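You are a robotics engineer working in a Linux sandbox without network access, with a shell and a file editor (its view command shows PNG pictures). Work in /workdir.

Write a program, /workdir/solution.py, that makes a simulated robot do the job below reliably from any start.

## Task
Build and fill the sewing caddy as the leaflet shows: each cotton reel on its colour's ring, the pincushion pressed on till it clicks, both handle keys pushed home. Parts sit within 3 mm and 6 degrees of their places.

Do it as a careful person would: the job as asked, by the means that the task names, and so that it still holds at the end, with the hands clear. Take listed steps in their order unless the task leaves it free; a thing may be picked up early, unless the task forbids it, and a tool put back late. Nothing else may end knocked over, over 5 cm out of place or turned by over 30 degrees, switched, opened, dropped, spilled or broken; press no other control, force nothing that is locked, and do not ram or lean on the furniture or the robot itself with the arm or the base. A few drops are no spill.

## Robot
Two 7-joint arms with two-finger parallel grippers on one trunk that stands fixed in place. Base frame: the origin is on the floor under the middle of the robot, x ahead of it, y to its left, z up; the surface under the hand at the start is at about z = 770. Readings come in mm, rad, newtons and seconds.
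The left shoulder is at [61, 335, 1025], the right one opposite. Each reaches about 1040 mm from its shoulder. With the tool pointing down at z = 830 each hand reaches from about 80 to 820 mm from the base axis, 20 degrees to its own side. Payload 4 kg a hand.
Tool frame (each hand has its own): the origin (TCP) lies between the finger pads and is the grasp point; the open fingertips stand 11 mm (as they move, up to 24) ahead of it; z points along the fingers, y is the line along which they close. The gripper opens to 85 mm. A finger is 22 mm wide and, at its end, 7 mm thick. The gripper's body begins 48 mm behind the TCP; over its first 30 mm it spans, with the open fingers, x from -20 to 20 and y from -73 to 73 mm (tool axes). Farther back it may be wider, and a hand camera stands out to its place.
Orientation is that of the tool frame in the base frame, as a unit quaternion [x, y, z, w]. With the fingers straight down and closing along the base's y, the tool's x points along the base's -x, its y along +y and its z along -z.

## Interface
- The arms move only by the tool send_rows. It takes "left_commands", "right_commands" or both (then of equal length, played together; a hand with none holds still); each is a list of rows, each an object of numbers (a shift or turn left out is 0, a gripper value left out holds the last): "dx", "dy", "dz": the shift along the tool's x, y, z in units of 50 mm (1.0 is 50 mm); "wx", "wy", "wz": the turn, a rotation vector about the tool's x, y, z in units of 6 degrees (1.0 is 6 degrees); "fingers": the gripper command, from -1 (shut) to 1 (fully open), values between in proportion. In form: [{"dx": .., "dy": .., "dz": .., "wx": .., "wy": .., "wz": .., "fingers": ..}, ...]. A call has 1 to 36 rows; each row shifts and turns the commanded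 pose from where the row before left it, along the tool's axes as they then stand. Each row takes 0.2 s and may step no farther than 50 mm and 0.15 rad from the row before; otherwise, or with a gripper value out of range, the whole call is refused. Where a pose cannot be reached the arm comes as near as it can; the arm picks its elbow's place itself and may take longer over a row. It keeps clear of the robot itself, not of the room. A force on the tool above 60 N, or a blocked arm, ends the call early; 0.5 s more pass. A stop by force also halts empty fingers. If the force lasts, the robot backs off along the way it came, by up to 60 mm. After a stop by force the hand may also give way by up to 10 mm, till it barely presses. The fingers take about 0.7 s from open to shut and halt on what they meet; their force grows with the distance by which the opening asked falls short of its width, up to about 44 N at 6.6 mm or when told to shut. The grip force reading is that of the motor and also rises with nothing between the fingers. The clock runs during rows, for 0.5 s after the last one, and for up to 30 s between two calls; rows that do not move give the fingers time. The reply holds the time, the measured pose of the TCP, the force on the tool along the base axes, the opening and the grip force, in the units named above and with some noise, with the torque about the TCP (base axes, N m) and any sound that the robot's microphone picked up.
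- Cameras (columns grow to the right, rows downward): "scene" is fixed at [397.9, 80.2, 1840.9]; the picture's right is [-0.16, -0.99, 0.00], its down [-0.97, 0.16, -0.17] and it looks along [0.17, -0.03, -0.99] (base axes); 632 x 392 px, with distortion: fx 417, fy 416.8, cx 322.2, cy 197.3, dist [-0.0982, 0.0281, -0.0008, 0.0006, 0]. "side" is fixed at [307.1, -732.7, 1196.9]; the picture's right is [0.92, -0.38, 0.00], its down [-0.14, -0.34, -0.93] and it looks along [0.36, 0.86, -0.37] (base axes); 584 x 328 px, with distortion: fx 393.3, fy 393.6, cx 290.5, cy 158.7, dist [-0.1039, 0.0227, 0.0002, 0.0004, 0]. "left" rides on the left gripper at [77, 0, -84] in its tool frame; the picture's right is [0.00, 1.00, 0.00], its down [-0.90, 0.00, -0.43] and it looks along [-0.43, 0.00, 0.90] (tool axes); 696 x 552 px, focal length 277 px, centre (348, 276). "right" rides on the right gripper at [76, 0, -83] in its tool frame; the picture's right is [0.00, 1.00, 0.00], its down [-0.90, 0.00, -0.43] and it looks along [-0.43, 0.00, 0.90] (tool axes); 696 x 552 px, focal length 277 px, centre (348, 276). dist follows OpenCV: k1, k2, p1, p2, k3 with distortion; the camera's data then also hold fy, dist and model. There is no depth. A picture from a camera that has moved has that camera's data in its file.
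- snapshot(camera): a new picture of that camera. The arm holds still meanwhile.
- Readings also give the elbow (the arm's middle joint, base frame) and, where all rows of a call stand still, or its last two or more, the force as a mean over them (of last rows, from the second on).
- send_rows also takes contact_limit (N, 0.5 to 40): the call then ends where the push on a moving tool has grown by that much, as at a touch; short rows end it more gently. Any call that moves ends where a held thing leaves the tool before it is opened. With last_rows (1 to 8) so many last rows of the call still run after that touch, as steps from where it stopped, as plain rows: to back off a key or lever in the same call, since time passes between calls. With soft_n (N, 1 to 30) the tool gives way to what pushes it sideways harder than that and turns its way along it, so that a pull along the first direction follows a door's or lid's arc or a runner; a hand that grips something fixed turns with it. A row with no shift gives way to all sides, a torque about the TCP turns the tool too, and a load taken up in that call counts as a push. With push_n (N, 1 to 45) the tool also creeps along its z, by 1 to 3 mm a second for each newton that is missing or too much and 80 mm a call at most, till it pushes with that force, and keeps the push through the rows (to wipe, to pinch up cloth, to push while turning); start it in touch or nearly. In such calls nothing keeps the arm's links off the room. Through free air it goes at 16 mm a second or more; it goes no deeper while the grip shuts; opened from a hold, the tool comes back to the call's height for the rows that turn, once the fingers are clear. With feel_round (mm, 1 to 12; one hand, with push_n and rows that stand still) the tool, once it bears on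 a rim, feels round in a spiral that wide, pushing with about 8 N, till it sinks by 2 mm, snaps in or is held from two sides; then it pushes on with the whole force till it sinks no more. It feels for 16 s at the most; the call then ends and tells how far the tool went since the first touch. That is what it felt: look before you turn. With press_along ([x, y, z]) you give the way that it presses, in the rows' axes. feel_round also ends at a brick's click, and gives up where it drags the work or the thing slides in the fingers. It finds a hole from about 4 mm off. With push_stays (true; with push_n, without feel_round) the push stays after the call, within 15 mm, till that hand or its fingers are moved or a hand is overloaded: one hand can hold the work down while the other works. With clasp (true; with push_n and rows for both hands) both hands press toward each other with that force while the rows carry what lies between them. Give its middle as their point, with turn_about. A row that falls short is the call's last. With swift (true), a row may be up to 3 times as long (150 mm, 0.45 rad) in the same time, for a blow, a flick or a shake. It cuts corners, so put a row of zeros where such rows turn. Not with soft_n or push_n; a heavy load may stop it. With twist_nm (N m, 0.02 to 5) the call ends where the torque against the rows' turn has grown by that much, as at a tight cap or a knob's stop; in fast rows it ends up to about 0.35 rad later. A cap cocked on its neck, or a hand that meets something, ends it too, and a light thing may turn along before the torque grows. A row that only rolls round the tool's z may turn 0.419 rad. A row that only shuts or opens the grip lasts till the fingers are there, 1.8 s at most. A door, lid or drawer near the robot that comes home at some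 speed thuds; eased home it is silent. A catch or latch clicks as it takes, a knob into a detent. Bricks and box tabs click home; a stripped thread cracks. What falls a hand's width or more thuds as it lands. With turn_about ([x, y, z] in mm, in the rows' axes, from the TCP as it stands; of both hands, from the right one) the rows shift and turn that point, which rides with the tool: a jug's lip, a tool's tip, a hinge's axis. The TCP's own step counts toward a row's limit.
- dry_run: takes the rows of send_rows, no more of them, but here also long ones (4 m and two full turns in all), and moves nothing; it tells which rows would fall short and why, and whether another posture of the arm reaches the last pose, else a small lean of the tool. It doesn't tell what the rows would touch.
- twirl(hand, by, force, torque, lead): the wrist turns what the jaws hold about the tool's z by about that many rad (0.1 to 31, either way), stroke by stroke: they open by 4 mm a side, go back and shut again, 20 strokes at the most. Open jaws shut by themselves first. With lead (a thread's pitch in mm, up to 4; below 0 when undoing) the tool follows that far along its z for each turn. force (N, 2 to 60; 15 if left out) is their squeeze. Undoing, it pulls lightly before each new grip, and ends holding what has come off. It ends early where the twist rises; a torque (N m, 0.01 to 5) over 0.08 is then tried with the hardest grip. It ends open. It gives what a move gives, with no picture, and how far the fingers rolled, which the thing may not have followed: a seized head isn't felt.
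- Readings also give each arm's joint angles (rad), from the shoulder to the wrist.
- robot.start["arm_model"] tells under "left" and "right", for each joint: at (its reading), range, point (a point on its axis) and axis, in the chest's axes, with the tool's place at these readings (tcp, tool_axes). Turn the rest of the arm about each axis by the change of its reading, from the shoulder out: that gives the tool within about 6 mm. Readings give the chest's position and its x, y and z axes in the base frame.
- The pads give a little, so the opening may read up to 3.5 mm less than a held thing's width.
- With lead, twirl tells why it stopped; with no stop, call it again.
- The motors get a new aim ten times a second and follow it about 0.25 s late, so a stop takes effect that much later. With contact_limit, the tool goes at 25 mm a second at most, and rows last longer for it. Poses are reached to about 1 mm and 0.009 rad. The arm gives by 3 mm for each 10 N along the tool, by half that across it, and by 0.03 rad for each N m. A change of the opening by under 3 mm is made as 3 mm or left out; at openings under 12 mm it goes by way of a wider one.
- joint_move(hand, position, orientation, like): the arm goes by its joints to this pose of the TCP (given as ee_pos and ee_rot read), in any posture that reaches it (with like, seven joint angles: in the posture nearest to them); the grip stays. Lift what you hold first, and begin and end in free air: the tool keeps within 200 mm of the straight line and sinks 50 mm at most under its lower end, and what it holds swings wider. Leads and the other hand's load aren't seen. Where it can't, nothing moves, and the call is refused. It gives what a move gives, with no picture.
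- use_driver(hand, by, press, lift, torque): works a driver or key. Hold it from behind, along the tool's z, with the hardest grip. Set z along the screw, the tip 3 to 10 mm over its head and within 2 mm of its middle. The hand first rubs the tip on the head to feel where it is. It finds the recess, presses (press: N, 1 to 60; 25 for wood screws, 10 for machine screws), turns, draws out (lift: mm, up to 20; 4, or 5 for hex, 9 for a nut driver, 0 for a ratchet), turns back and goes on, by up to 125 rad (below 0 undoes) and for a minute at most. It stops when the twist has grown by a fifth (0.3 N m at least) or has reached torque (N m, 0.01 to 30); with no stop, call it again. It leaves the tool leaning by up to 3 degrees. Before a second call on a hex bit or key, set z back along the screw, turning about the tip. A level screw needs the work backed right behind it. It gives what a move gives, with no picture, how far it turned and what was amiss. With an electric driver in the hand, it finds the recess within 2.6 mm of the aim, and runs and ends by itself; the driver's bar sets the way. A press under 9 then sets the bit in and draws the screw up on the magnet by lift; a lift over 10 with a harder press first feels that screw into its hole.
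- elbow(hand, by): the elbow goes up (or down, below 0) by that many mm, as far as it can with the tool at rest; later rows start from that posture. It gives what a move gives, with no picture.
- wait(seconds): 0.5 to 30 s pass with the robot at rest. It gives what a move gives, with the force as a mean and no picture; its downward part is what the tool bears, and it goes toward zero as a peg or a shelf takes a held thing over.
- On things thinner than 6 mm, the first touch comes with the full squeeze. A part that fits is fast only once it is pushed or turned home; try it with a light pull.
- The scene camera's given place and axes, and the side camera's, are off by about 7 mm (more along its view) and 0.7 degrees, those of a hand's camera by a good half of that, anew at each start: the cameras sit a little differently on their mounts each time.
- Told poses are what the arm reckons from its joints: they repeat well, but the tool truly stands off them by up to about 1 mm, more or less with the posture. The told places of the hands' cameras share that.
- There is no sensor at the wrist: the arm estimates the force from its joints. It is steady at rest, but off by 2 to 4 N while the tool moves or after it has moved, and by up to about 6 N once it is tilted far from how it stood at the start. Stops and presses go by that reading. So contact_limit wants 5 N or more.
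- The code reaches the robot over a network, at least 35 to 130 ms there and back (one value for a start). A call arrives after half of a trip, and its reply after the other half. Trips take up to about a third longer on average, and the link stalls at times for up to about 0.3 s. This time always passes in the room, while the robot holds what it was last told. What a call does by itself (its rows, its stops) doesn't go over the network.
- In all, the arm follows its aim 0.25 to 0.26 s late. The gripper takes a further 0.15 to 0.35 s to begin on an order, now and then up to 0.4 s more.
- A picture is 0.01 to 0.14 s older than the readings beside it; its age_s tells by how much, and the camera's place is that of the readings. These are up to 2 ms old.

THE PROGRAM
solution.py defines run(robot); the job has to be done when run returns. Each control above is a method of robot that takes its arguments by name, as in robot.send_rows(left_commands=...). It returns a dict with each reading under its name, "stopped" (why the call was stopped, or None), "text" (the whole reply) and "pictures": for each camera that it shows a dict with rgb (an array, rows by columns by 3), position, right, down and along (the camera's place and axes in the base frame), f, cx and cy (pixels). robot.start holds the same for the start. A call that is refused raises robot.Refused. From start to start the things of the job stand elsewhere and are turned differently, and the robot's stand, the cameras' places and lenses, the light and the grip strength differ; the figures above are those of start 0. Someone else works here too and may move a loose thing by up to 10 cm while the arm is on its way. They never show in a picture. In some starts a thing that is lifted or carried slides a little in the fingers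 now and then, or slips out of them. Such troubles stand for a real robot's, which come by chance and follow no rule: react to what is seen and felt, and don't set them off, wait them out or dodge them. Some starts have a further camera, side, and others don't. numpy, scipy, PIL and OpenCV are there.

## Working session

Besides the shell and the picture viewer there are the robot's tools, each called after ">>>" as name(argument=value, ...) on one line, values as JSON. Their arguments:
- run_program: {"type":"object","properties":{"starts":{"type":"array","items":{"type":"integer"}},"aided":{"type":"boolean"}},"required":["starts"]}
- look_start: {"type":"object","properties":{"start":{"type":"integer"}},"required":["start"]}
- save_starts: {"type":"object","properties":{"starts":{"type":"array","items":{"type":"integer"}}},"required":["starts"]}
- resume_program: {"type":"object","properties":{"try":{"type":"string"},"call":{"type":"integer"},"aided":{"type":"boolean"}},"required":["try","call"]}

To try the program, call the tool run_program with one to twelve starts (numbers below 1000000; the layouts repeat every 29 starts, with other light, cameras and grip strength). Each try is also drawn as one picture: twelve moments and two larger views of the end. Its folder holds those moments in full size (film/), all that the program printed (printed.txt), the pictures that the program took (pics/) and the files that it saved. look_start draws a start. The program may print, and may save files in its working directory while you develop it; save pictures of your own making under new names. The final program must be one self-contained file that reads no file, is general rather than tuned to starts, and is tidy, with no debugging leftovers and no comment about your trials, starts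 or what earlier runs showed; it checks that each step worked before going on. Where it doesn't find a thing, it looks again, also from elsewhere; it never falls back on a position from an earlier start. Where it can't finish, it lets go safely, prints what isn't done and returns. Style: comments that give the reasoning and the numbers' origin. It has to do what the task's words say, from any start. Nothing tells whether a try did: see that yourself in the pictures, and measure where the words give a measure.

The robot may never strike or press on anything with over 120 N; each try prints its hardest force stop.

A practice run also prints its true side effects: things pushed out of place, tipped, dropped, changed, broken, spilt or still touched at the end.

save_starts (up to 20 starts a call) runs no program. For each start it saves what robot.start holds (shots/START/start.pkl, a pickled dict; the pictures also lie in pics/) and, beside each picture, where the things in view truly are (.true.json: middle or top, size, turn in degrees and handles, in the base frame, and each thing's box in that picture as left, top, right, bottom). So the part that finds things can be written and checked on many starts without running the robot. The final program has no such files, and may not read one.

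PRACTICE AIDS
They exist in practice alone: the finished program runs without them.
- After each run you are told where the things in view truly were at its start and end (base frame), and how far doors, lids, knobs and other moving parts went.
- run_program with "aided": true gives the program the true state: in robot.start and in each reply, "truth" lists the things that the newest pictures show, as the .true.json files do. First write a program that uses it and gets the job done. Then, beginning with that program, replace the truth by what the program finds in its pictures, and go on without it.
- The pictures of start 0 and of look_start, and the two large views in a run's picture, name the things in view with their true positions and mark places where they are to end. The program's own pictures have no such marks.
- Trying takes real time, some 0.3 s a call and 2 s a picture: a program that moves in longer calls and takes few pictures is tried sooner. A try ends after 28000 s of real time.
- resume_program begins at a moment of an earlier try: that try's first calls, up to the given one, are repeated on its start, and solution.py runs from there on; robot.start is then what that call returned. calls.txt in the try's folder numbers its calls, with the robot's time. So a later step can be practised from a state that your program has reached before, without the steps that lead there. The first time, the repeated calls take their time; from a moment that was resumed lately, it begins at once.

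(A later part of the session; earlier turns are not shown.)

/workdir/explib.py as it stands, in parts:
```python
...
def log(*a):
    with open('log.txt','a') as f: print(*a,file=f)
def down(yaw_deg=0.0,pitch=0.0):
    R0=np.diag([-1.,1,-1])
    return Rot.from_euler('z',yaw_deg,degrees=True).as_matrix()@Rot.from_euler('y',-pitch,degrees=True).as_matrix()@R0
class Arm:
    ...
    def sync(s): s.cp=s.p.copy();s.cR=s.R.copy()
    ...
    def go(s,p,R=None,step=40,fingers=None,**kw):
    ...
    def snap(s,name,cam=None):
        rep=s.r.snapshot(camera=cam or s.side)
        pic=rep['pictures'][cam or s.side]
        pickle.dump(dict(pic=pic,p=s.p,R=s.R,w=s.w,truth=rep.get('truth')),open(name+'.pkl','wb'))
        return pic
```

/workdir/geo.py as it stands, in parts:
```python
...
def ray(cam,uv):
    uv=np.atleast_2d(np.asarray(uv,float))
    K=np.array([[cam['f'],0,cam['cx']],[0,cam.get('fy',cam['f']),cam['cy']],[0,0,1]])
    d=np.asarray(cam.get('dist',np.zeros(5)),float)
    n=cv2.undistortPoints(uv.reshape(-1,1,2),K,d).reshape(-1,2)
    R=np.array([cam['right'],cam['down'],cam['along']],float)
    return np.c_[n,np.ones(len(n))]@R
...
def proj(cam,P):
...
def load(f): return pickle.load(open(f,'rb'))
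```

View /workdir/tmp/a.png

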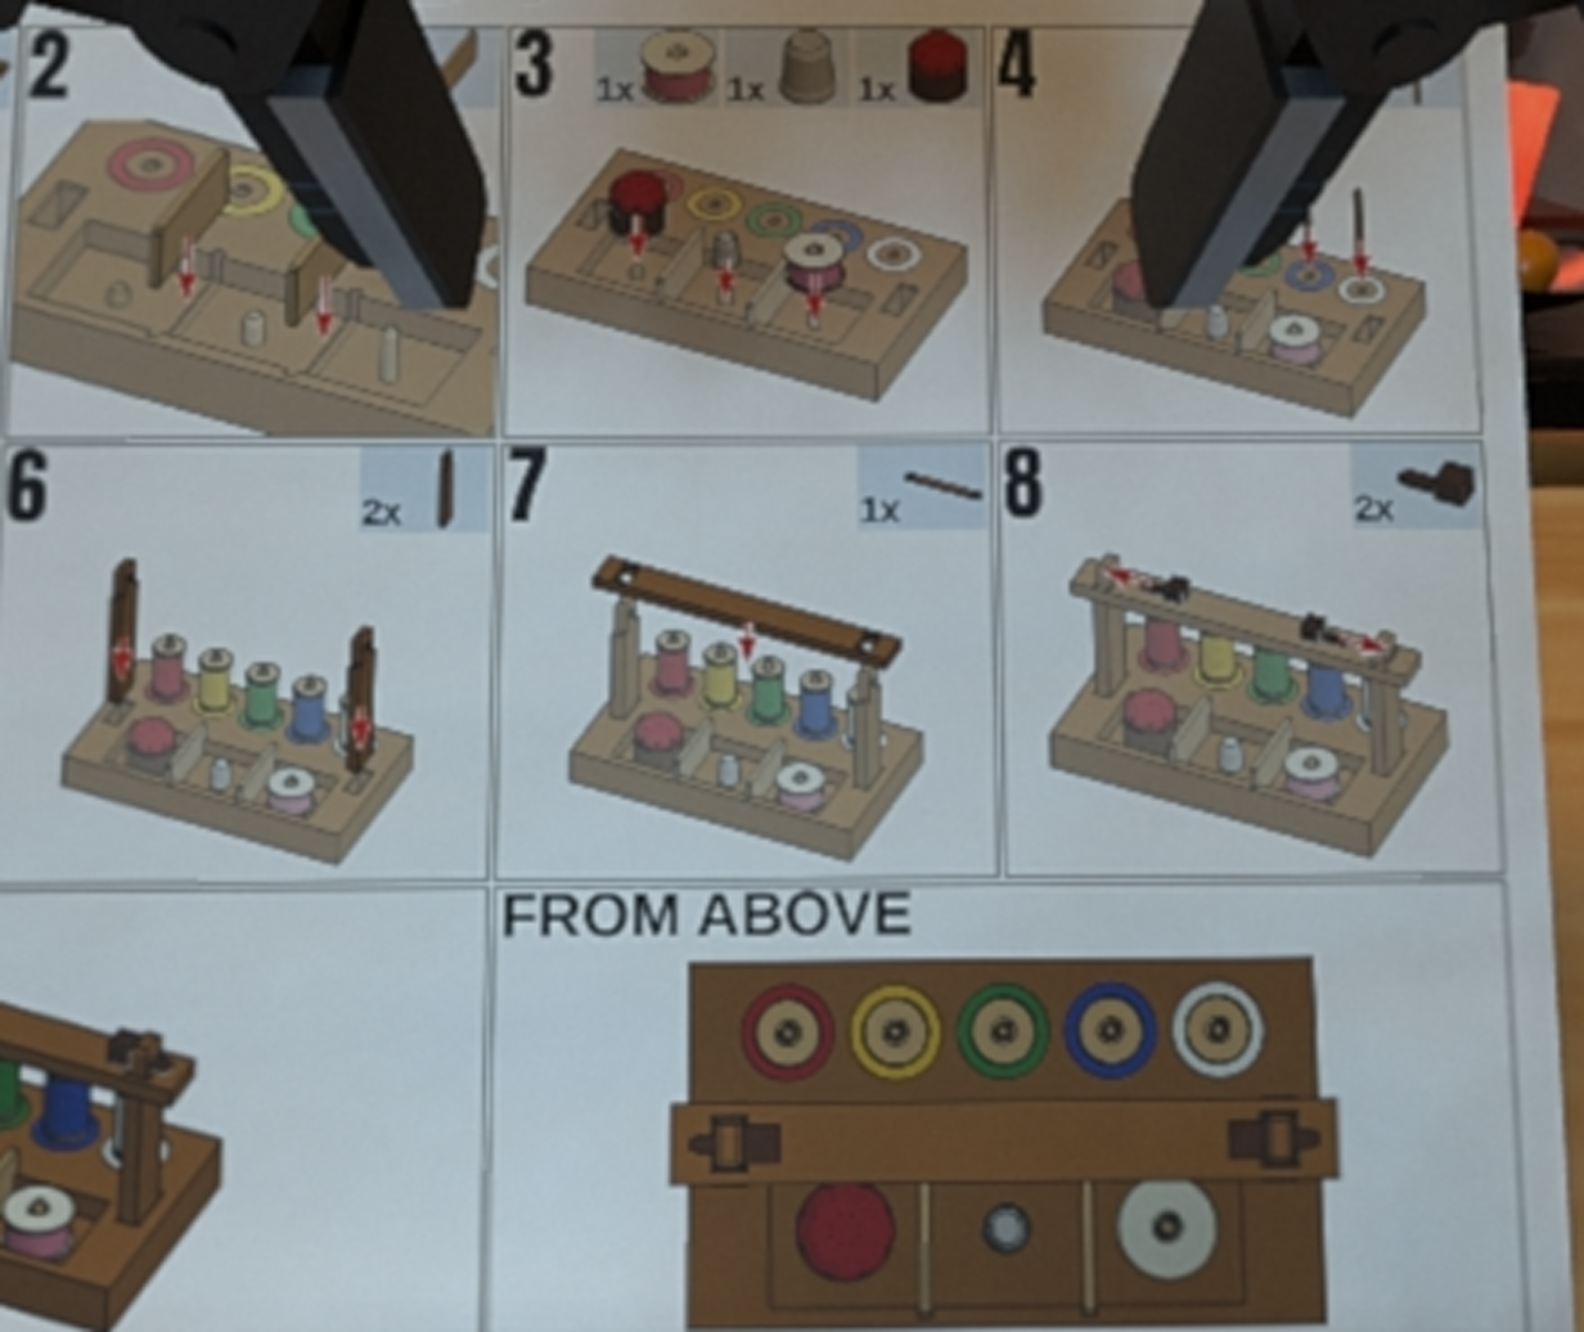

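View /workdir/tmp/b.png

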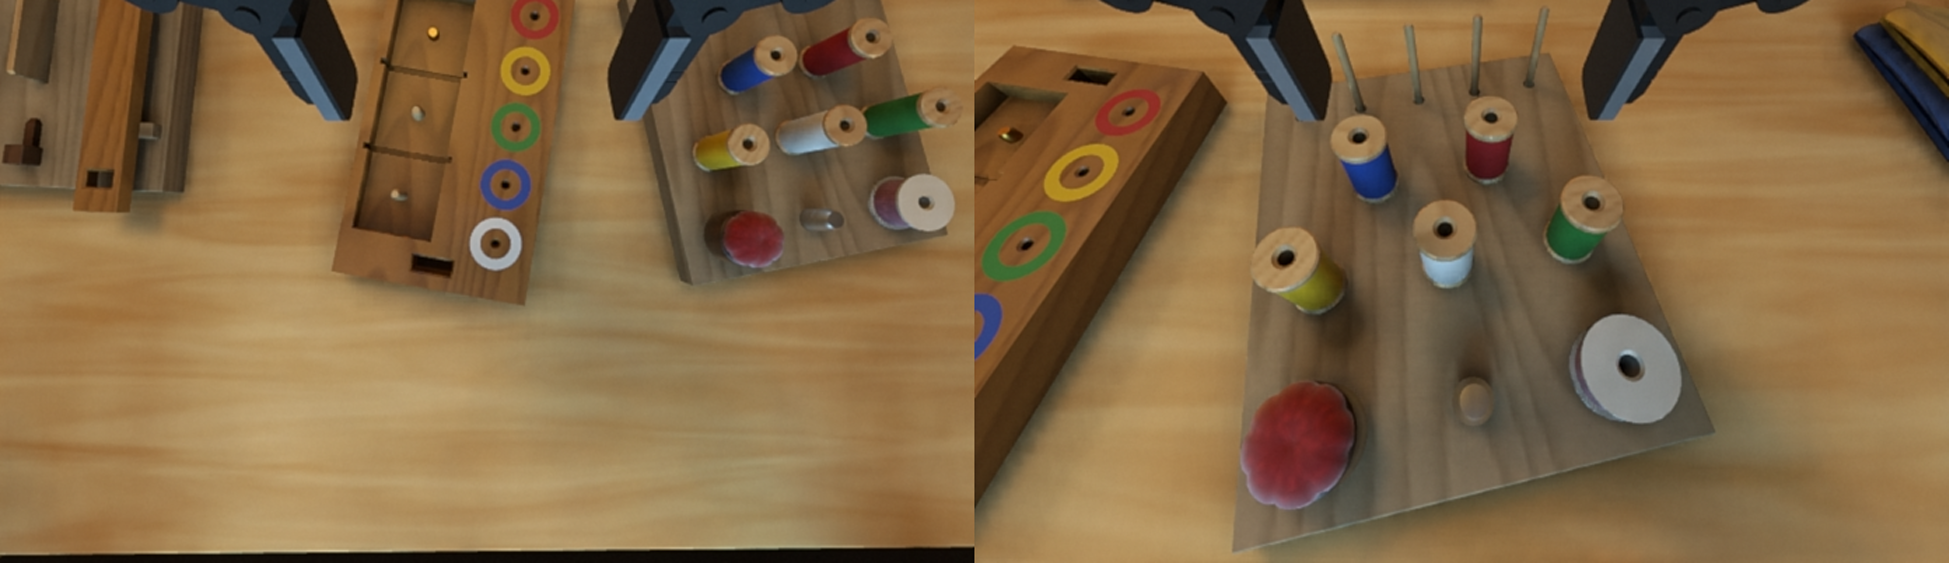

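View /workdir/tmp/c.png

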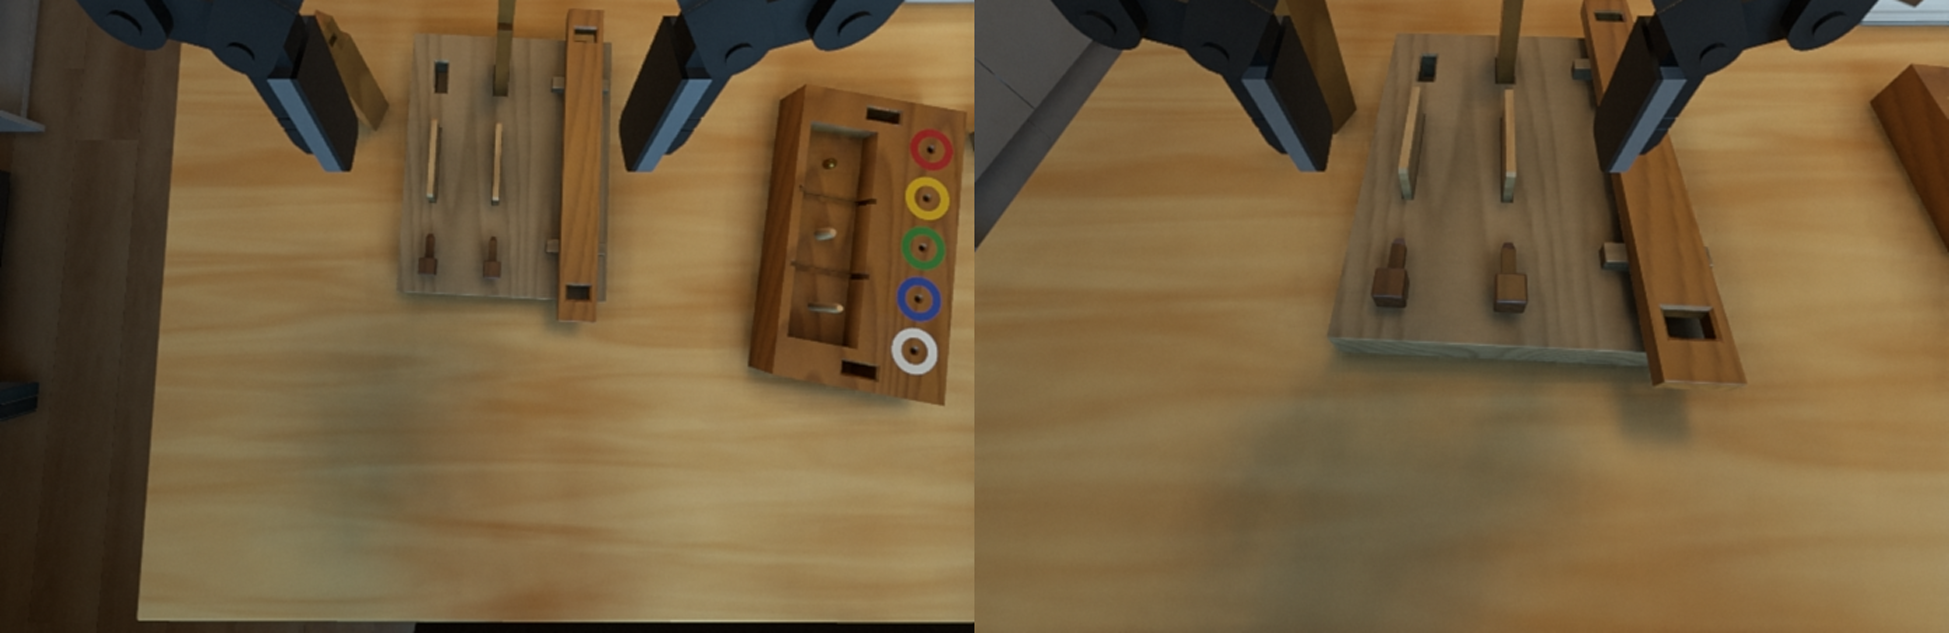

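```bash
cd /workdir
cat > kin.py <<'E'
import numpy as np
from scipy.spatial.transform import Rotation as Rot
def rodr(a,t):
    K=np.array([[0,-a[2],a[1]],[a[2],0,-a[0]],[-a[1],a[0],0]])
    return np.eye(3)+np.sin(t)*K+(1-np.cos(t))*K@K
class Kin:
    def __init__(s,start,side):
        m=start['arm_model'][side];C=np.array(start['chest axes']).T;o=np.array(start['chest position'])
        s.q0=np.array(m['at']);s.lim=np.array(m['range']);s.pt=np.array(m['point'])@C.T+o
        s.ax=np.array(m['axis'])@C.T;s.ax/=np.linalg.norm(s.ax,axis=1)[:,None]
        s.tcp=C@np.array(m['tcp'])+o;s.R0=C@np.array(m['tool_axes']).T
    def fk(s,q):
        R=np.eye(3);t=np.zeros(3);P=[];A=[]
        for i in range(7):
            P.append(R@s.pt[i]+t);A.append(R@s.ax[i])
            Ri=rodr(s.ax[i],q[i]-s.q0[i]);t=t+R@(s.pt[i]-Ri@s.pt[i]);R=R@Ri
        return R@s.tcp+t,R@s.R0,np.array(P),np.array(A)
E
python3 -c "
from kin import *;import pickle
st=pickle.load(open('shots/0/start.pkl','rb'))
np.set_printoptions(suppress=True,precision=2)
for sd in ('left','right'):
    k=Kin(st,sd);p,R,P,A=k.fk(np.zeros(7));print(p,R,P,A,sep='\n')
print(k.fk([-0.199, 0.948, -0.874, 1.002, 1.079, 0.887, 2.466])[:2])
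"
cat explib.py > solution.py; cat >> solution.py <<'E'
CAM=np.array([77,0,-84.])
def tool(head,tilt):
    # head: direction of the camera side (tool x), tilt: fingers lean toward head
    return down(head+180,-tilt)
def view(A,name,tgt,head,tilt,dist,row=-0.25):
    R=tool(head,tilt);d=R@np.array([-0.43-0.9*row,0,0.9-0.43*row]);d/=np.linalg.norm(d)
    p=np.array(tgt)-d*dist-R@CAM
    A.go(p,R);A.sync();A.snap(name)
def run(robot):
    L=Arm(robot,'left');Rr=Arm(robot,'right')
    L.go([450,420,1050],down(90));L.sync();L.go([450,420,1050],down(170));L.sync()
    Rr.go([450,-250,1050],down(-90));Rr.sync();Rr.go([450,-200,1050],down(-170));Rr.sync()
    B=[562,27,805]
    for i,(h,t,d) in enumerate([(20,25,300),(20,25,220),(80,25,230),(-30,10,240),(-80,0,240),(30,55,240),(110,10,240)]):
        view(Rr,'rb%d'%i,B,h,t,d)
    for i,(tg,h,t,d) in enumerate([([650,10,805],20,25,170),([480,45,805],20,25,170),([570,60,790],80,45,170)]):
        view(Rr,'rbc%d'%i,tg,h,t,d)
    Rr.go([500,-100,1000],tool(10,20));Rr.sync()
    T=[580,-245,800]
    for i,(h,t,d) in enumerate([(10,25,300),(10,25,230),(70,20,250),(-50,20,250),(10,60,260),(-100,0,250)]):
        view(Rr,'rt%d'%i,T,h,t,d)
    Rr.go([400,-300,950],tool(0,20));Rr.sync()
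    for i,(tg,h,t,d) in enumerate([([500,-260,810],10,70,170),([660,-230,830],10,40,200)]):
        view(Rr,'rtc%d'%i,tg,h,t,d,-0.45)
    Rr.go([400,-350,1000],tool(0,20));Rr.sync()
    for f in (0.5,0,-0.5,-0.8,-1):
        Rr.go(Rr.cp,fingers=f);Rr.go(Rr.cp,fingers=f);Rr.snap('rf%d'%(f*10+10))
    for i,(h,t,d) in enumerate([(-20,25,300),(-20,25,220),(-80,25,230),(30,10,240),(80,0,240),(-30,55,240)]):
        view(L,'lb%d'%i,B,h,t,d)
    L.go([500,200,1050],tool(0,25));L.sync()
    T=[630,385,800]
    for i,(h,t,d) in enumerate([(0,25,340),(0,25,290),(60,20,320),(-60,20,320),(0,60,320)]):
        view(L,'lt%d'%i,T,h,t,d)
    L.go([450,400,1000],tool(0,25));L.sync()
    for i,(tg,h,t,d) in enumerate([([545,413,803],0,25,160),([545,443,803],-60,55,170),([545,383,803],50,45,170)]):
        view(L,'ltc%d'%i,tg,h,t,d)
    L.go([500,400,1020],tool(0,25));L.sync()
    for i,(tg,h,t,d) in enumerate([([695,504,880],0,70,190),([695,504,880],30,60,190),([722,375,890],-40,65,190)]):
        view(L,'lu%d'%i,tg,h,t,d,-0.4)
    L.go([450,400,1020],tool(0,25));L.sync()
    L.snap('scene','scene');L.snap('side','side')
E
```

```text
[  59.97  328.49 2069.58]
[[-1.  0.  0.]
 [-0. -1.  0.]
 [ 0.  0.  1.]]
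[[  59.97  329.82  896.5 ]
 [  59.93  335.15 1024.9 ]
 [  60.    341.59 1235.26]
 [  59.99  335.14 1445.69]
 [  60.    328.8  1654.09]
 [  59.99  328.62 1760.08]
 [  60.01  328.47 1927.58]]
[[ 0.  0. -1.]
 [-0.  1.  0.]
 [ 0.  0.  1.]
 [-0.  1. -0.]
 [ 0.  0.  1.]
 [-0.  1.  0.]
 [ 0.  0.  1.]]
[  60.35 -328.89 2069.6 ]
[[-1.  0.  0.]
 [-0. -1. -0.]
 [ 0. -0.  1.]]
[[  60.23 -330.18  896.5 ]
 [  60.23 -335.61 1024.9 ]
 [  60.28 -341.97 1235.28]
 [  60.29 -335.58 1445.7 ]
 [  60.38 -329.21 1654.17]
 [  60.29 -329.01 1760.1 ]
 [  60.33 -328.86 1927.6 ]]
[[ 0.  0.  1.]
 [-0.  1.  0.]
 [-0. -0. -1.]
 [-0.  1.  0.]
 [-0.  0. -1.]
 [-0.  1.  0.]
 [-0.  0. -1.]]
(array([ 851.75, -247.51,  995.11]), array([[-0.79, -0.  ,  0.62],
       [-0.  ,  1.  , -0.  ],
       [-0.62, -0.  , -0.79]]))
```

>>> run_program(starts=[0])

```text
start 0: the program ran to its end; ended at 138 s after 98 calls; force stops 0; side effects: none; picture: runs/005_start0/film.png
truly, at the start (base frame, mm): sewing caddy base middle [562.0, 27.0, 795.0], turned 170.0 degrees; caddy divider middle [635.0, 439.0, 802.0], turned -93.0 degrees; caddy upright middle [695.0, 504.0, 845.0], turned -114.0 degrees; handle key middle [547.0, 443.0, 803.0], turned -3.0 degrees; caddy divider middle [632.0, 379.0, 802.0], turned -93.0 degrees; caddy upright middle [722.0, 375.0, 851.0], turned -93.0 degrees; handle key middle [544.0, 383.0, 803.0], turned -3.0 degrees; caddy handle bar middle [634.0, 301.0, 812.0], turned -3.0 degrees; spool pin middle [653.0, -148.0, 817.0], turned -79.0 degrees; red cotton reel middle [612.0, -278.0, 820.0], turned -79.0 degrees; spool pin middle [661.0, -189.0, 817.0], turned -79.0 degrees; yellow cotton reel middle [533.0, -183.0, 820.0], turned -79.0 degrees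; spool pin middle [669.0, -231.0, 817.0], turned -79.0 degrees; green cotton reel middle [560.0, -325.0, 820.0], turned -79.0 degrees; spool pin middle [677.0, -272.0, 817.0], turned -79.0 degrees; blue cotton reel middle [598.0, -207.0, 820.0], turned -79.0 degrees
truly, at the end (base frame, mm): sewing caddy base middle [562.0, 27.0, 795.0], turned 170.0 degrees; caddy divider middle [635.0, 439.0, 802.0], turned -93.0 degrees; caddy upright middle [695.0, 504.0, 845.0], turned -114.0 degrees; handle key middle [547.0, 443.0, 803.0], turned -3.0 degrees; caddy divider middle [632.0, 379.0, 802.0], turned -93.0 degrees; caddy upright middle [722.0, 375.0, 851.0], turned -93.0 degrees; handle key middle [544.0, 383.0, 803.0], turned -3.0 degrees; caddy handle bar middle [634.0, 301.0, 812.0], turned -3.0 degrees; spool pin middle [653.0, -148.0, 817.0], turned -79.0 degrees; red cotton reel middle [612.0, -278.0, 820.0], turned -79.0 degrees; spool pin middle [661.0, -189.0, 817.0], turned -79.0 degrees; yellow cotton reel middle [533.0, -183.0, 820.0], turned -79.0 degrees; spool pin middle [669.0, -231.0, 817.0], turned -79.0 degrees; green cotton reel middle [560.0, -325.0, 820.0], turned -79.0 degrees; spool pin middle [677.0, -272.0, 817.0], turned -79.0 degrees; blue cotton reel middle [598.0, -207.0, 820.0], turned -79.0 degrees
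```

```bash
cd /workdir; cut -c1-175 runs/005_start0/log.txt | sed 's/stop None \[\]//; s/F \[.*w 85.3//' | head -24; cat > mont.py <<'E'
import sys
from geo import *
def mont(files,out,cols=4,scale=0.68,crop=None):
    ims=[]
    for f in files:
        im=load(f)['pic']['rgb'][:,:,::-1].copy()
        if crop: im=im[crop[0]:crop[1],crop[2]:crop[3]]
        im=cv2.resize(im,None,fx=scale,fy=scale,interpolation=cv2.INTER_AREA if scale<1 else cv2.INTER_CUBIC)
        cv2.putText(im,f.split('/')[-1][:-4],(5,18),0,0.6,(0,0,255),2);ims.append(im)
    while len(ims)%cols: ims.append(ims[0]*0)
    cv2.imwrite(out,np.vstack([np.hstack(ims[i:i+cols]) for i in range(0,len(ims),cols)]))
E
python3 -c "
from mont import *
D='runs/005_start0/'
mont([D+n+'.pkl' for n in 'rb0 rb1 rb2 rb3 rb4 rb5 rbc0 rbc1 rbc2 rt1 rt4 rtc0 rtc1 lt1 lt4 ltc0 ltc1 lu0 lu2 rf0'.split()],'tmp/a.png',5,0.56)
"
```

```text
left go [ 450.  420. 1050.] err [0.9 0.5 0. ] rot [-0.08  0.24 -0.08]   t 3.0 [-0.382, 0.241, -0.192, 1.574, 0.044, 1.333, 1.754]
left go [ 450.  420. 1050.] err [-0.3 -0.2  0.1] rot [ 0.11 -0.01  0.1 ]   t 5.7 [-0.22, 0.225, 0.01, 1.587, 0.0, 1.328, 0.407]
right go [ 450. -250. 1050.] err [-0.4 -0.5  0.3] rot [ 0.24 -0.08 -0.08]   t 8.7 [-0.394, 0.319, -0.805, 1.567, 0.234, 1.36, 1.136]
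right go [ 450. -200. 1050.] err [0.8 0.  0.5] rot [-0.03  0.34  0.36]   t 11.3 [-0.063, 0.293, -0.511, 1.539, 0.147, 1.342, -0.293]
right go [464.   -8.7 988. ] err [-0.8 -0.   0.4] rot [ 0.22 -0.09 -0.13]   t 13.1 [0.389, 0.34, -0.506, 1.791, 0.555, 0.728, -0.846]
right go [481.5  -2.3 910.3] err [-0.4  0.4  0.1] rot [ 0.31  0.04 -0.11]   t 14.3 [0.487, 0.476, -0.37, 1.866, 0.723, 0.531, -1.012]
right go [546.7 -59.6 920. ] err [-0.2 -0.5  0.7] rot [-0.29 -0.2  -0.01]   t 16.8 [-0.335, 0.909, -1.206, 1.585, 0.681, 0.88, 0.476]
right go [514.4  54.5 948.8] err [ 0.1  0.4 -0.4] rot [-0.26  0.16  0.11]   t 20.3 [0.595, 0.764, -0.414, 1.115, 0.473, 1.312, -1.55]
right go [556.9  55.7 956.2] err [ 0.8 -0.4 -0.3] rot [ 0.01 -0.16 -0.14]   t 22.4 [0.548, 0.873, -0.298, 0.826, 0.225, 1.466, -2.161]
right go [440.3 -43.3 867.8] err [3.7 2.2 3.1] rot [-1.64 -1.13  3.37]   t 27.5 [0.347, 0.735, -0.635, 2.529, 2.566, 1.141, -2.765]
right go [580.8 -24.6 948.8] err [-1.3  1.9 -0. ] rot [-0.1   0.04 -0.3 ]   t 31.6 [0.517, 0.761, 0.159, 1.056, 2.85, -1.33, -1.55]
right go [580.5 -15.3 861.6] err [ 0.5 -0.9 -0. ] rot [ 0.12 -0.25 -0.13]   t 34.7 [1.007, 0.721, 0.661, 1.703, 2.4, -0.494, -2.758]
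right go [410.5  19.7 861.6] err [-1.3  0.4 -0. ] rot [-0.06  0.45  0.15]   t 36.4 [1.63, 0.674, 1.023, 2.061, 2.155, -0.428, -2.775]
right go [554.6 -27.5 817.9] err [0.1 1.9 3.1] rot [ 0.43 -0.04 -0.16] F [-2.7  2.6  6. ] w 85.6  t 39.7 [-0.271, 0.991, -0.752, 1.77, 2.665, -0.304, -1.419]
right go [ 500. -100. 1000.] err [ 0.9 -0.3 -4. ] rot [-0.3  -0.01  0.28]   t 43.0 [1.367, 0.442, 1.145, 1.78, 2.683, -0.855, -3.054]
right go [ 477.3 -263.1  983. ] err [-0.4 -0.5  0.6] rot [ 0.03 -0.19  0.02]   t 44.8 [1.407, 0.269, 1.529, 2.126, 2.513, -0.66, -2.466]
right go [ 493.4 -260.3  915. ] err [ 0.6 -0.   0.1] rot [ 0.04  0.06 -0.1 ]   t 45.9 [1.019, 0.393, 1.133, 2.206, 2.136, -0.515, -2.126]
right go [ 552.4 -320.7  942. ] err [-0.6 -0.2 -0.9] rot [0.13 0.07 0.12]   t 48.1 [0.312, 0.574, 0.796, 1.656, 2.33, -1.222, -1.166]
right go [ 528.2 -183.3  942. ] err [  1.5 -12.9   0.4] rot [  3.82   0.19 -10.91]   t 52.9 [1.03, 1.607, 2.409, 1.752, 1.682, -2.049, -3.063
right go [ 422.  -272.9  863.6] err [47.2 33.8 34.3] rot [-13.93 -16.51  16.56]   t 54.8 [1.251, 1.644, 2.309, 2.524, 1.454, -1.726, -2.20
right go [ 584.7 -218.3  961. ] err [-0.   0.7  0.2] rot [-0.1  -0.24 -0.18]   t 62.2 [0.515, 0.639, 0.559, 1.307, -0.339, 1.29, -1.695]
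right go [ 400. -300.  950.] err [-0.9 -0.4  0. ] rot [-0.43  0.28 -0.19]   t 65.7 [0.482, -0.021, 0.347, 2.302, 0.122, 0.513, -0.225]
right go [ 395.8 -278.4  770.7] err [  3.6 -17.4 144.7] rot [ -6.1  -40.09   5.77]   t 67.2 [0.503, 0.023, 0.379, 2.532, 0.41, 0.077, -0.4
right go [ 532.  -252.6  872.3] err [-0.9  0.1 -1.4] rot [ 0.01 -0.47  0.13]   t 68.9 [0.414, 0.443, 0.339, 2.381, 0.415, -0.389, -0.428]
```

View /workdir/tmp/a.png

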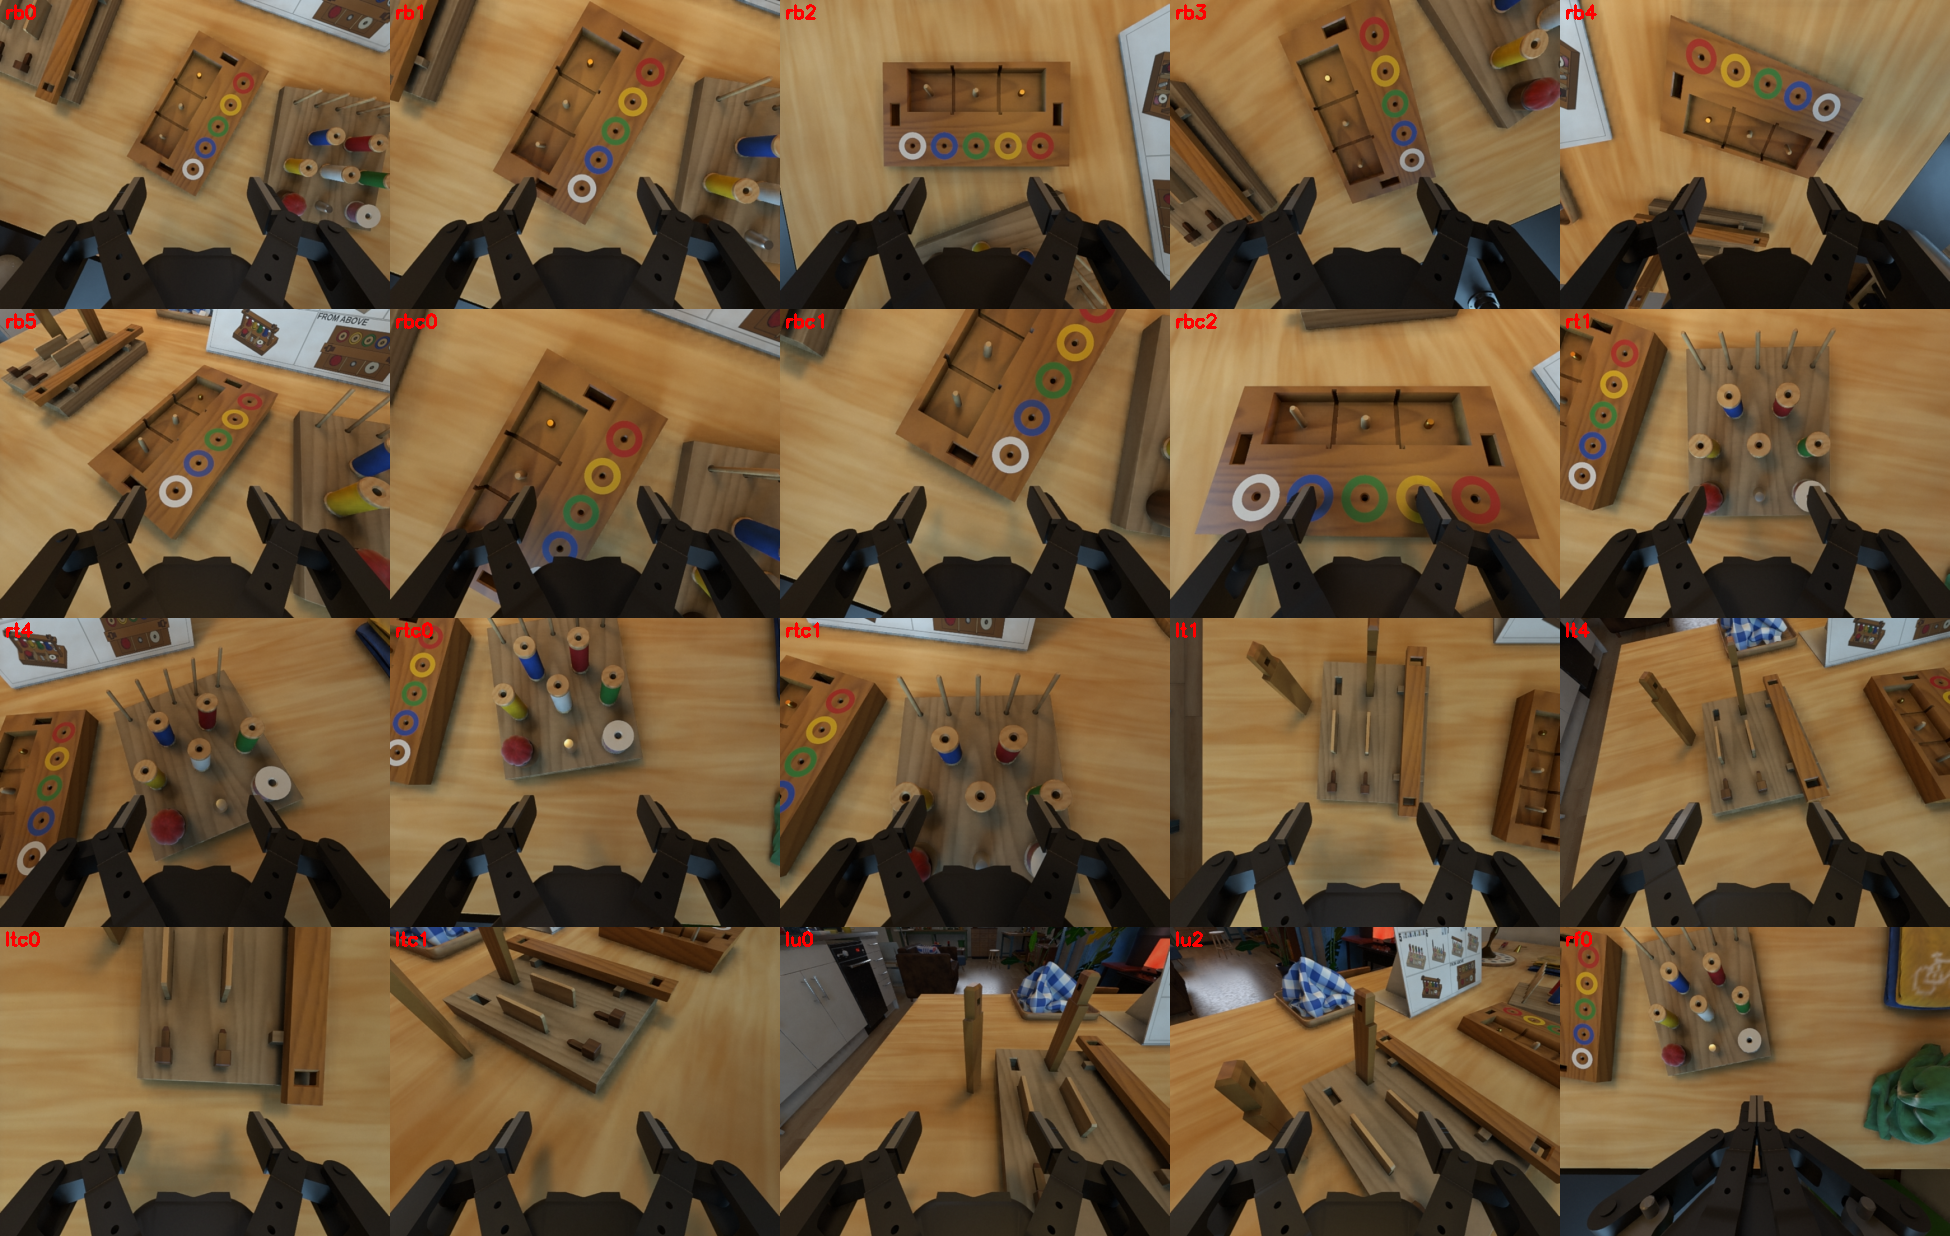

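```bash
cd /workdir; cat > ba.py <<'E'
from geo import *
import glob,sys
from scipy.spatial.transform import Rotation as Rot
from scipy.optimize import least_squares
from scipy.sparse import lil_matrix
np.set_printoptions(suppress=True,precision=3,linewidth=160)
def camRt(c):
    R=np.array([c['right'],c['down'],c['along']],float).T
    u,_,v=np.linalg.svd(R);return u@v,np.array(c['position'],float)
def fix(c,x):
    R,t=camRt(c);R2=R@Rot.from_rotvec(x[3:6]).as_matrix();t2=t+R@x[:3]
    d=dict(c);d.update(position=t2,right=R2[:,0],down=R2[:,1],along=R2[:,2],cx=c['cx']-.5,cy=c['cy']-.5)
    if len(x)>6:d['f']=c['f']+x[6]
    return d
def run(files):
    pics=[load(f)['pic'] for f in files]
    sift=cv2.SIFT_create(3000,contrastThreshold=0.012,enable_precise_upscale=True);K=[]
    for p in pics:
        g=cv2.cvtColor(p['rgb'],cv2.COLOR_RGB2GRAY);m=np.full(g.shape,255,np.uint8);m[310:]=0
        k,d=sift.detectAndCompute(g,m);K.append((np.array([q.pt for q in k]),d))
    M=[]
    bf=cv2.BFMatcher()
    for i in range(len(pics)):
        for j in range(i):
            mm=[a for a,b in bf.knnMatch(K[i][1],K[j][1],k=2) if a.distance<0.7*b.distance]
            if len(mm)<8: continue
            M.append((i,j,K[i][0][[a.queryIdx for a in mm]],K[j][0][[a.trainIdx for a in mm]]))
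    n=len(pics)
    def res(x,per=False,pts=False):
        C=[fix(p,x[:7]) for p in pics]
        if per:C=[fix(dict(c,cx=348,cy=276),x[7+6*k:13+6*k]) for k,c in enumerate(C)]
        out=[];PP=[]
        for i,j,a,b in M:
            r1=ray(C[i],a);r2=ray(C[j],b);r1/=np.linalg.norm(r1,axis=1)[:,None];r2/=np.linalg.norm(r2,axis=1)[:,None]
            d=C[j]['position']-C[i]['position'];nn=np.cross(r1,r2);s=np.linalg.norm(nn,axis=1)+1e-9
            e=nn@d/s;t1=np.einsum('ij,ij->i',np.cross(d,r2),nn)/s**2
            out.append(e/np.clip(np.abs(t1),150,2000)*277);PP.append(np.c_[C[i]['position']+r1*t1[:,None],s])
        if pts: return np.vstack(PP),np.concatenate(out)
        if per: out.append((x[7:].reshape(-1,6)/[.3,.3,.3,.001,.001,.001]).ravel()*0.4)
        return np.concatenate(out)
    x=np.zeros(7)
    for sc in (3,1,.4):
        x=least_squares(res,x,loss='cauchy',f_scale=sc,x_scale=[1,1,1,.003,.003,.003,1]).x
        print(x[:3],np.degrees(x[3:6]),x[6],np.median(abs(res(x))),len(res(x)))
    y=least_squares(res,np.r_[x,np.zeros(6*n)],args=(True,),loss='cauchy',f_scale=.4,x_scale=[1,1,1,.003,.003,.003,1]+[1,1,1,.003,.003,.003]*n,max_nfev=15).x
    print(y[:3],np.degrees(y[3:6]),y[6],np.median(abs(res(y,True))));print('per view sd',y[7:].reshape(-1,6).std(0)*[1,1,1,57.3,57.3,57.3])
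    P,e=res(y,True,True);P=P[(abs(e)<.5)&(P[:,3]>.3)];h,b=np.histogram(P[:,2],np.arange(760,860,1.));print([(b[i],h[i]) for i in range(len(h)) if h[i]>len(P)*.015])
    return {f.split('/')[-1][:-4]:fix(dict(fix(p,y[:7]),cx=348,cy=276),y[7+6*k:13+6*k]) for k,(f,p) in enumerate(zip(files,pics))}
if __name__=='__main__':
    D='runs/005_start0/';C={}
    C.update(run(sorted(glob.glob(D+'r[bt]*.pkl'))));C.update(run(sorted(glob.glob(D+'l*.pkl'))))
    pickle.dump(C,open('tmp/cal5.pkl','wb'))
E
time python3 ba.py
```

```text
[  0.345   1.081 -12.893] [-0.462 -0.654  0.139] 2.6398701560706668 1.1485019793618414 5470
[  0.091   1.084 -12.294] [-0.485 -0.602  0.157] 1.3658215621877383 1.1477825702707949 5470
[  0.011   0.976 -12.192] [-0.511 -0.587  0.159] 1.1243021829912836 1.1442908558564544 5470
[  0.145   1.008 -15.571] [-0.559 -0.608  0.228] 4.065652520645954 0.9695889152929471
per view sd [0.332 0.352 0.429 0.104 0.054 0.05 ]
[(np.float64(804.0), np.int64(50)), (np.float64(805.0), np.int64(121)), (np.float64(806.0), np.int64(457)), (np.float64(807.0), np.int64(192)), (np.float64(808.0), np.int64(20))]
[-0.167 -1.74  -4.724] [0.403 0.038 0.061] 0.9375287517908367 5.22837097263583 3521
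[ 0.095 -1.909 -5.146] [ 0.344 -0.006  0.052] 0.9359058394917956 5.373393098673888 3521
[ 0.123 -2.03  -5.105] [ 0.311 -0.014  0.055] 0.7162274120277167 5.354615553776503 3521
[ 0.481 -2.021 -4.353] [ 0.324 -0.055 -0.015] 0.35198577769941597 3.4081415742791865
per view sd [0.182 0.426 0.246 0.114 0.024 0.058]
[(np.float64(794.0), np.int64(11)), (np.float64(795.0), np.int64(10)), (np.float64(796.0), np.int64(9)), (np.float64(801.0), np.int64(8)), (np.float64(802.0), np.int64(8)), (np.float64(803.0), np.int64(24)), (np.float64(804.0), np.int64(58)), (np.float64(805.0), np.int64(36)), (np.float64(806.0), np.int64(13)), (np.float64(816.0), np.int64(8)), (np.float64(817.0), np.int64(5)), (np.float64(818.0), np.int64(8))]
real	0m55.160s
user	1m4.688s
sys	0m0.507s
```

```bash
cd /workdir; cat > ortho.py <<'E'
from geo import *
def ortho(cam,c,yaw,z,ext,s=4,grid=10):
    a=np.radians(yaw);ex=np.array([np.cos(a),np.sin(a),0]);ey=np.array([-np.sin(a),np.cos(a),0])
    return plane(cam,np.array([c[0],c[1],z]),ex,ey,ext,s,grid)
def plane(cam,o,ex,ey,ext,s=4,grid=10):
    xs=np.arange(ext[0],ext[1],1/s);ys=np.arange(ext[3],ext[2],-1/s);X,Y=np.meshgrid(xs,ys)
    P=o+X.reshape(-1,1)*ex+Y.reshape(-1,1)*ey
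    uv=proj(cam,P).astype(np.float32).reshape(X.shape+(2,))
    im=cv2.remap(cam['rgb'][:,:,::-1].copy(),uv[...,0],uv[...,1],cv2.INTER_CUBIC)
    im=np.clip((im/255.)**.8*1.25*255,0,255).astype(np.uint8)
    if grid:
        for x in np.arange(np.ceil(ext[0]/grid)*grid,ext[1],grid):
            for y in np.arange(np.ceil(ext[2]/grid)*grid,ext[3],grid):
                cv2.circle(im,(int(round((x-ext[0])*s)),int(round((ext[3]-y)*s))),1,(255,255,0),-1)
            if x%(2*grid)==0: cv2.putText(im,'%d'%x,(int((x-ext[0])*s)-10,12),0,.4,(255,255,255),1)
        for y in np.arange(np.ceil(ext[2]/grid)*grid,ext[3],grid):
            if y%(2*grid)==0: cv2.putText(im,'%d'%y,(0,int((ext[3]-y)*s)+4),0,.4,(255,255,255),1)
    return im
E
python3 -c "
from ortho import *
C=load('tmp/cal5.pkl')
cv2.imwrite('tmp/a.png',np.vstack([ortho(C[n],(562,27),170,806,(-150,150,-85,85),5) for n in ('rb2','rbc2')]))
"
```

```text
(no output)
```

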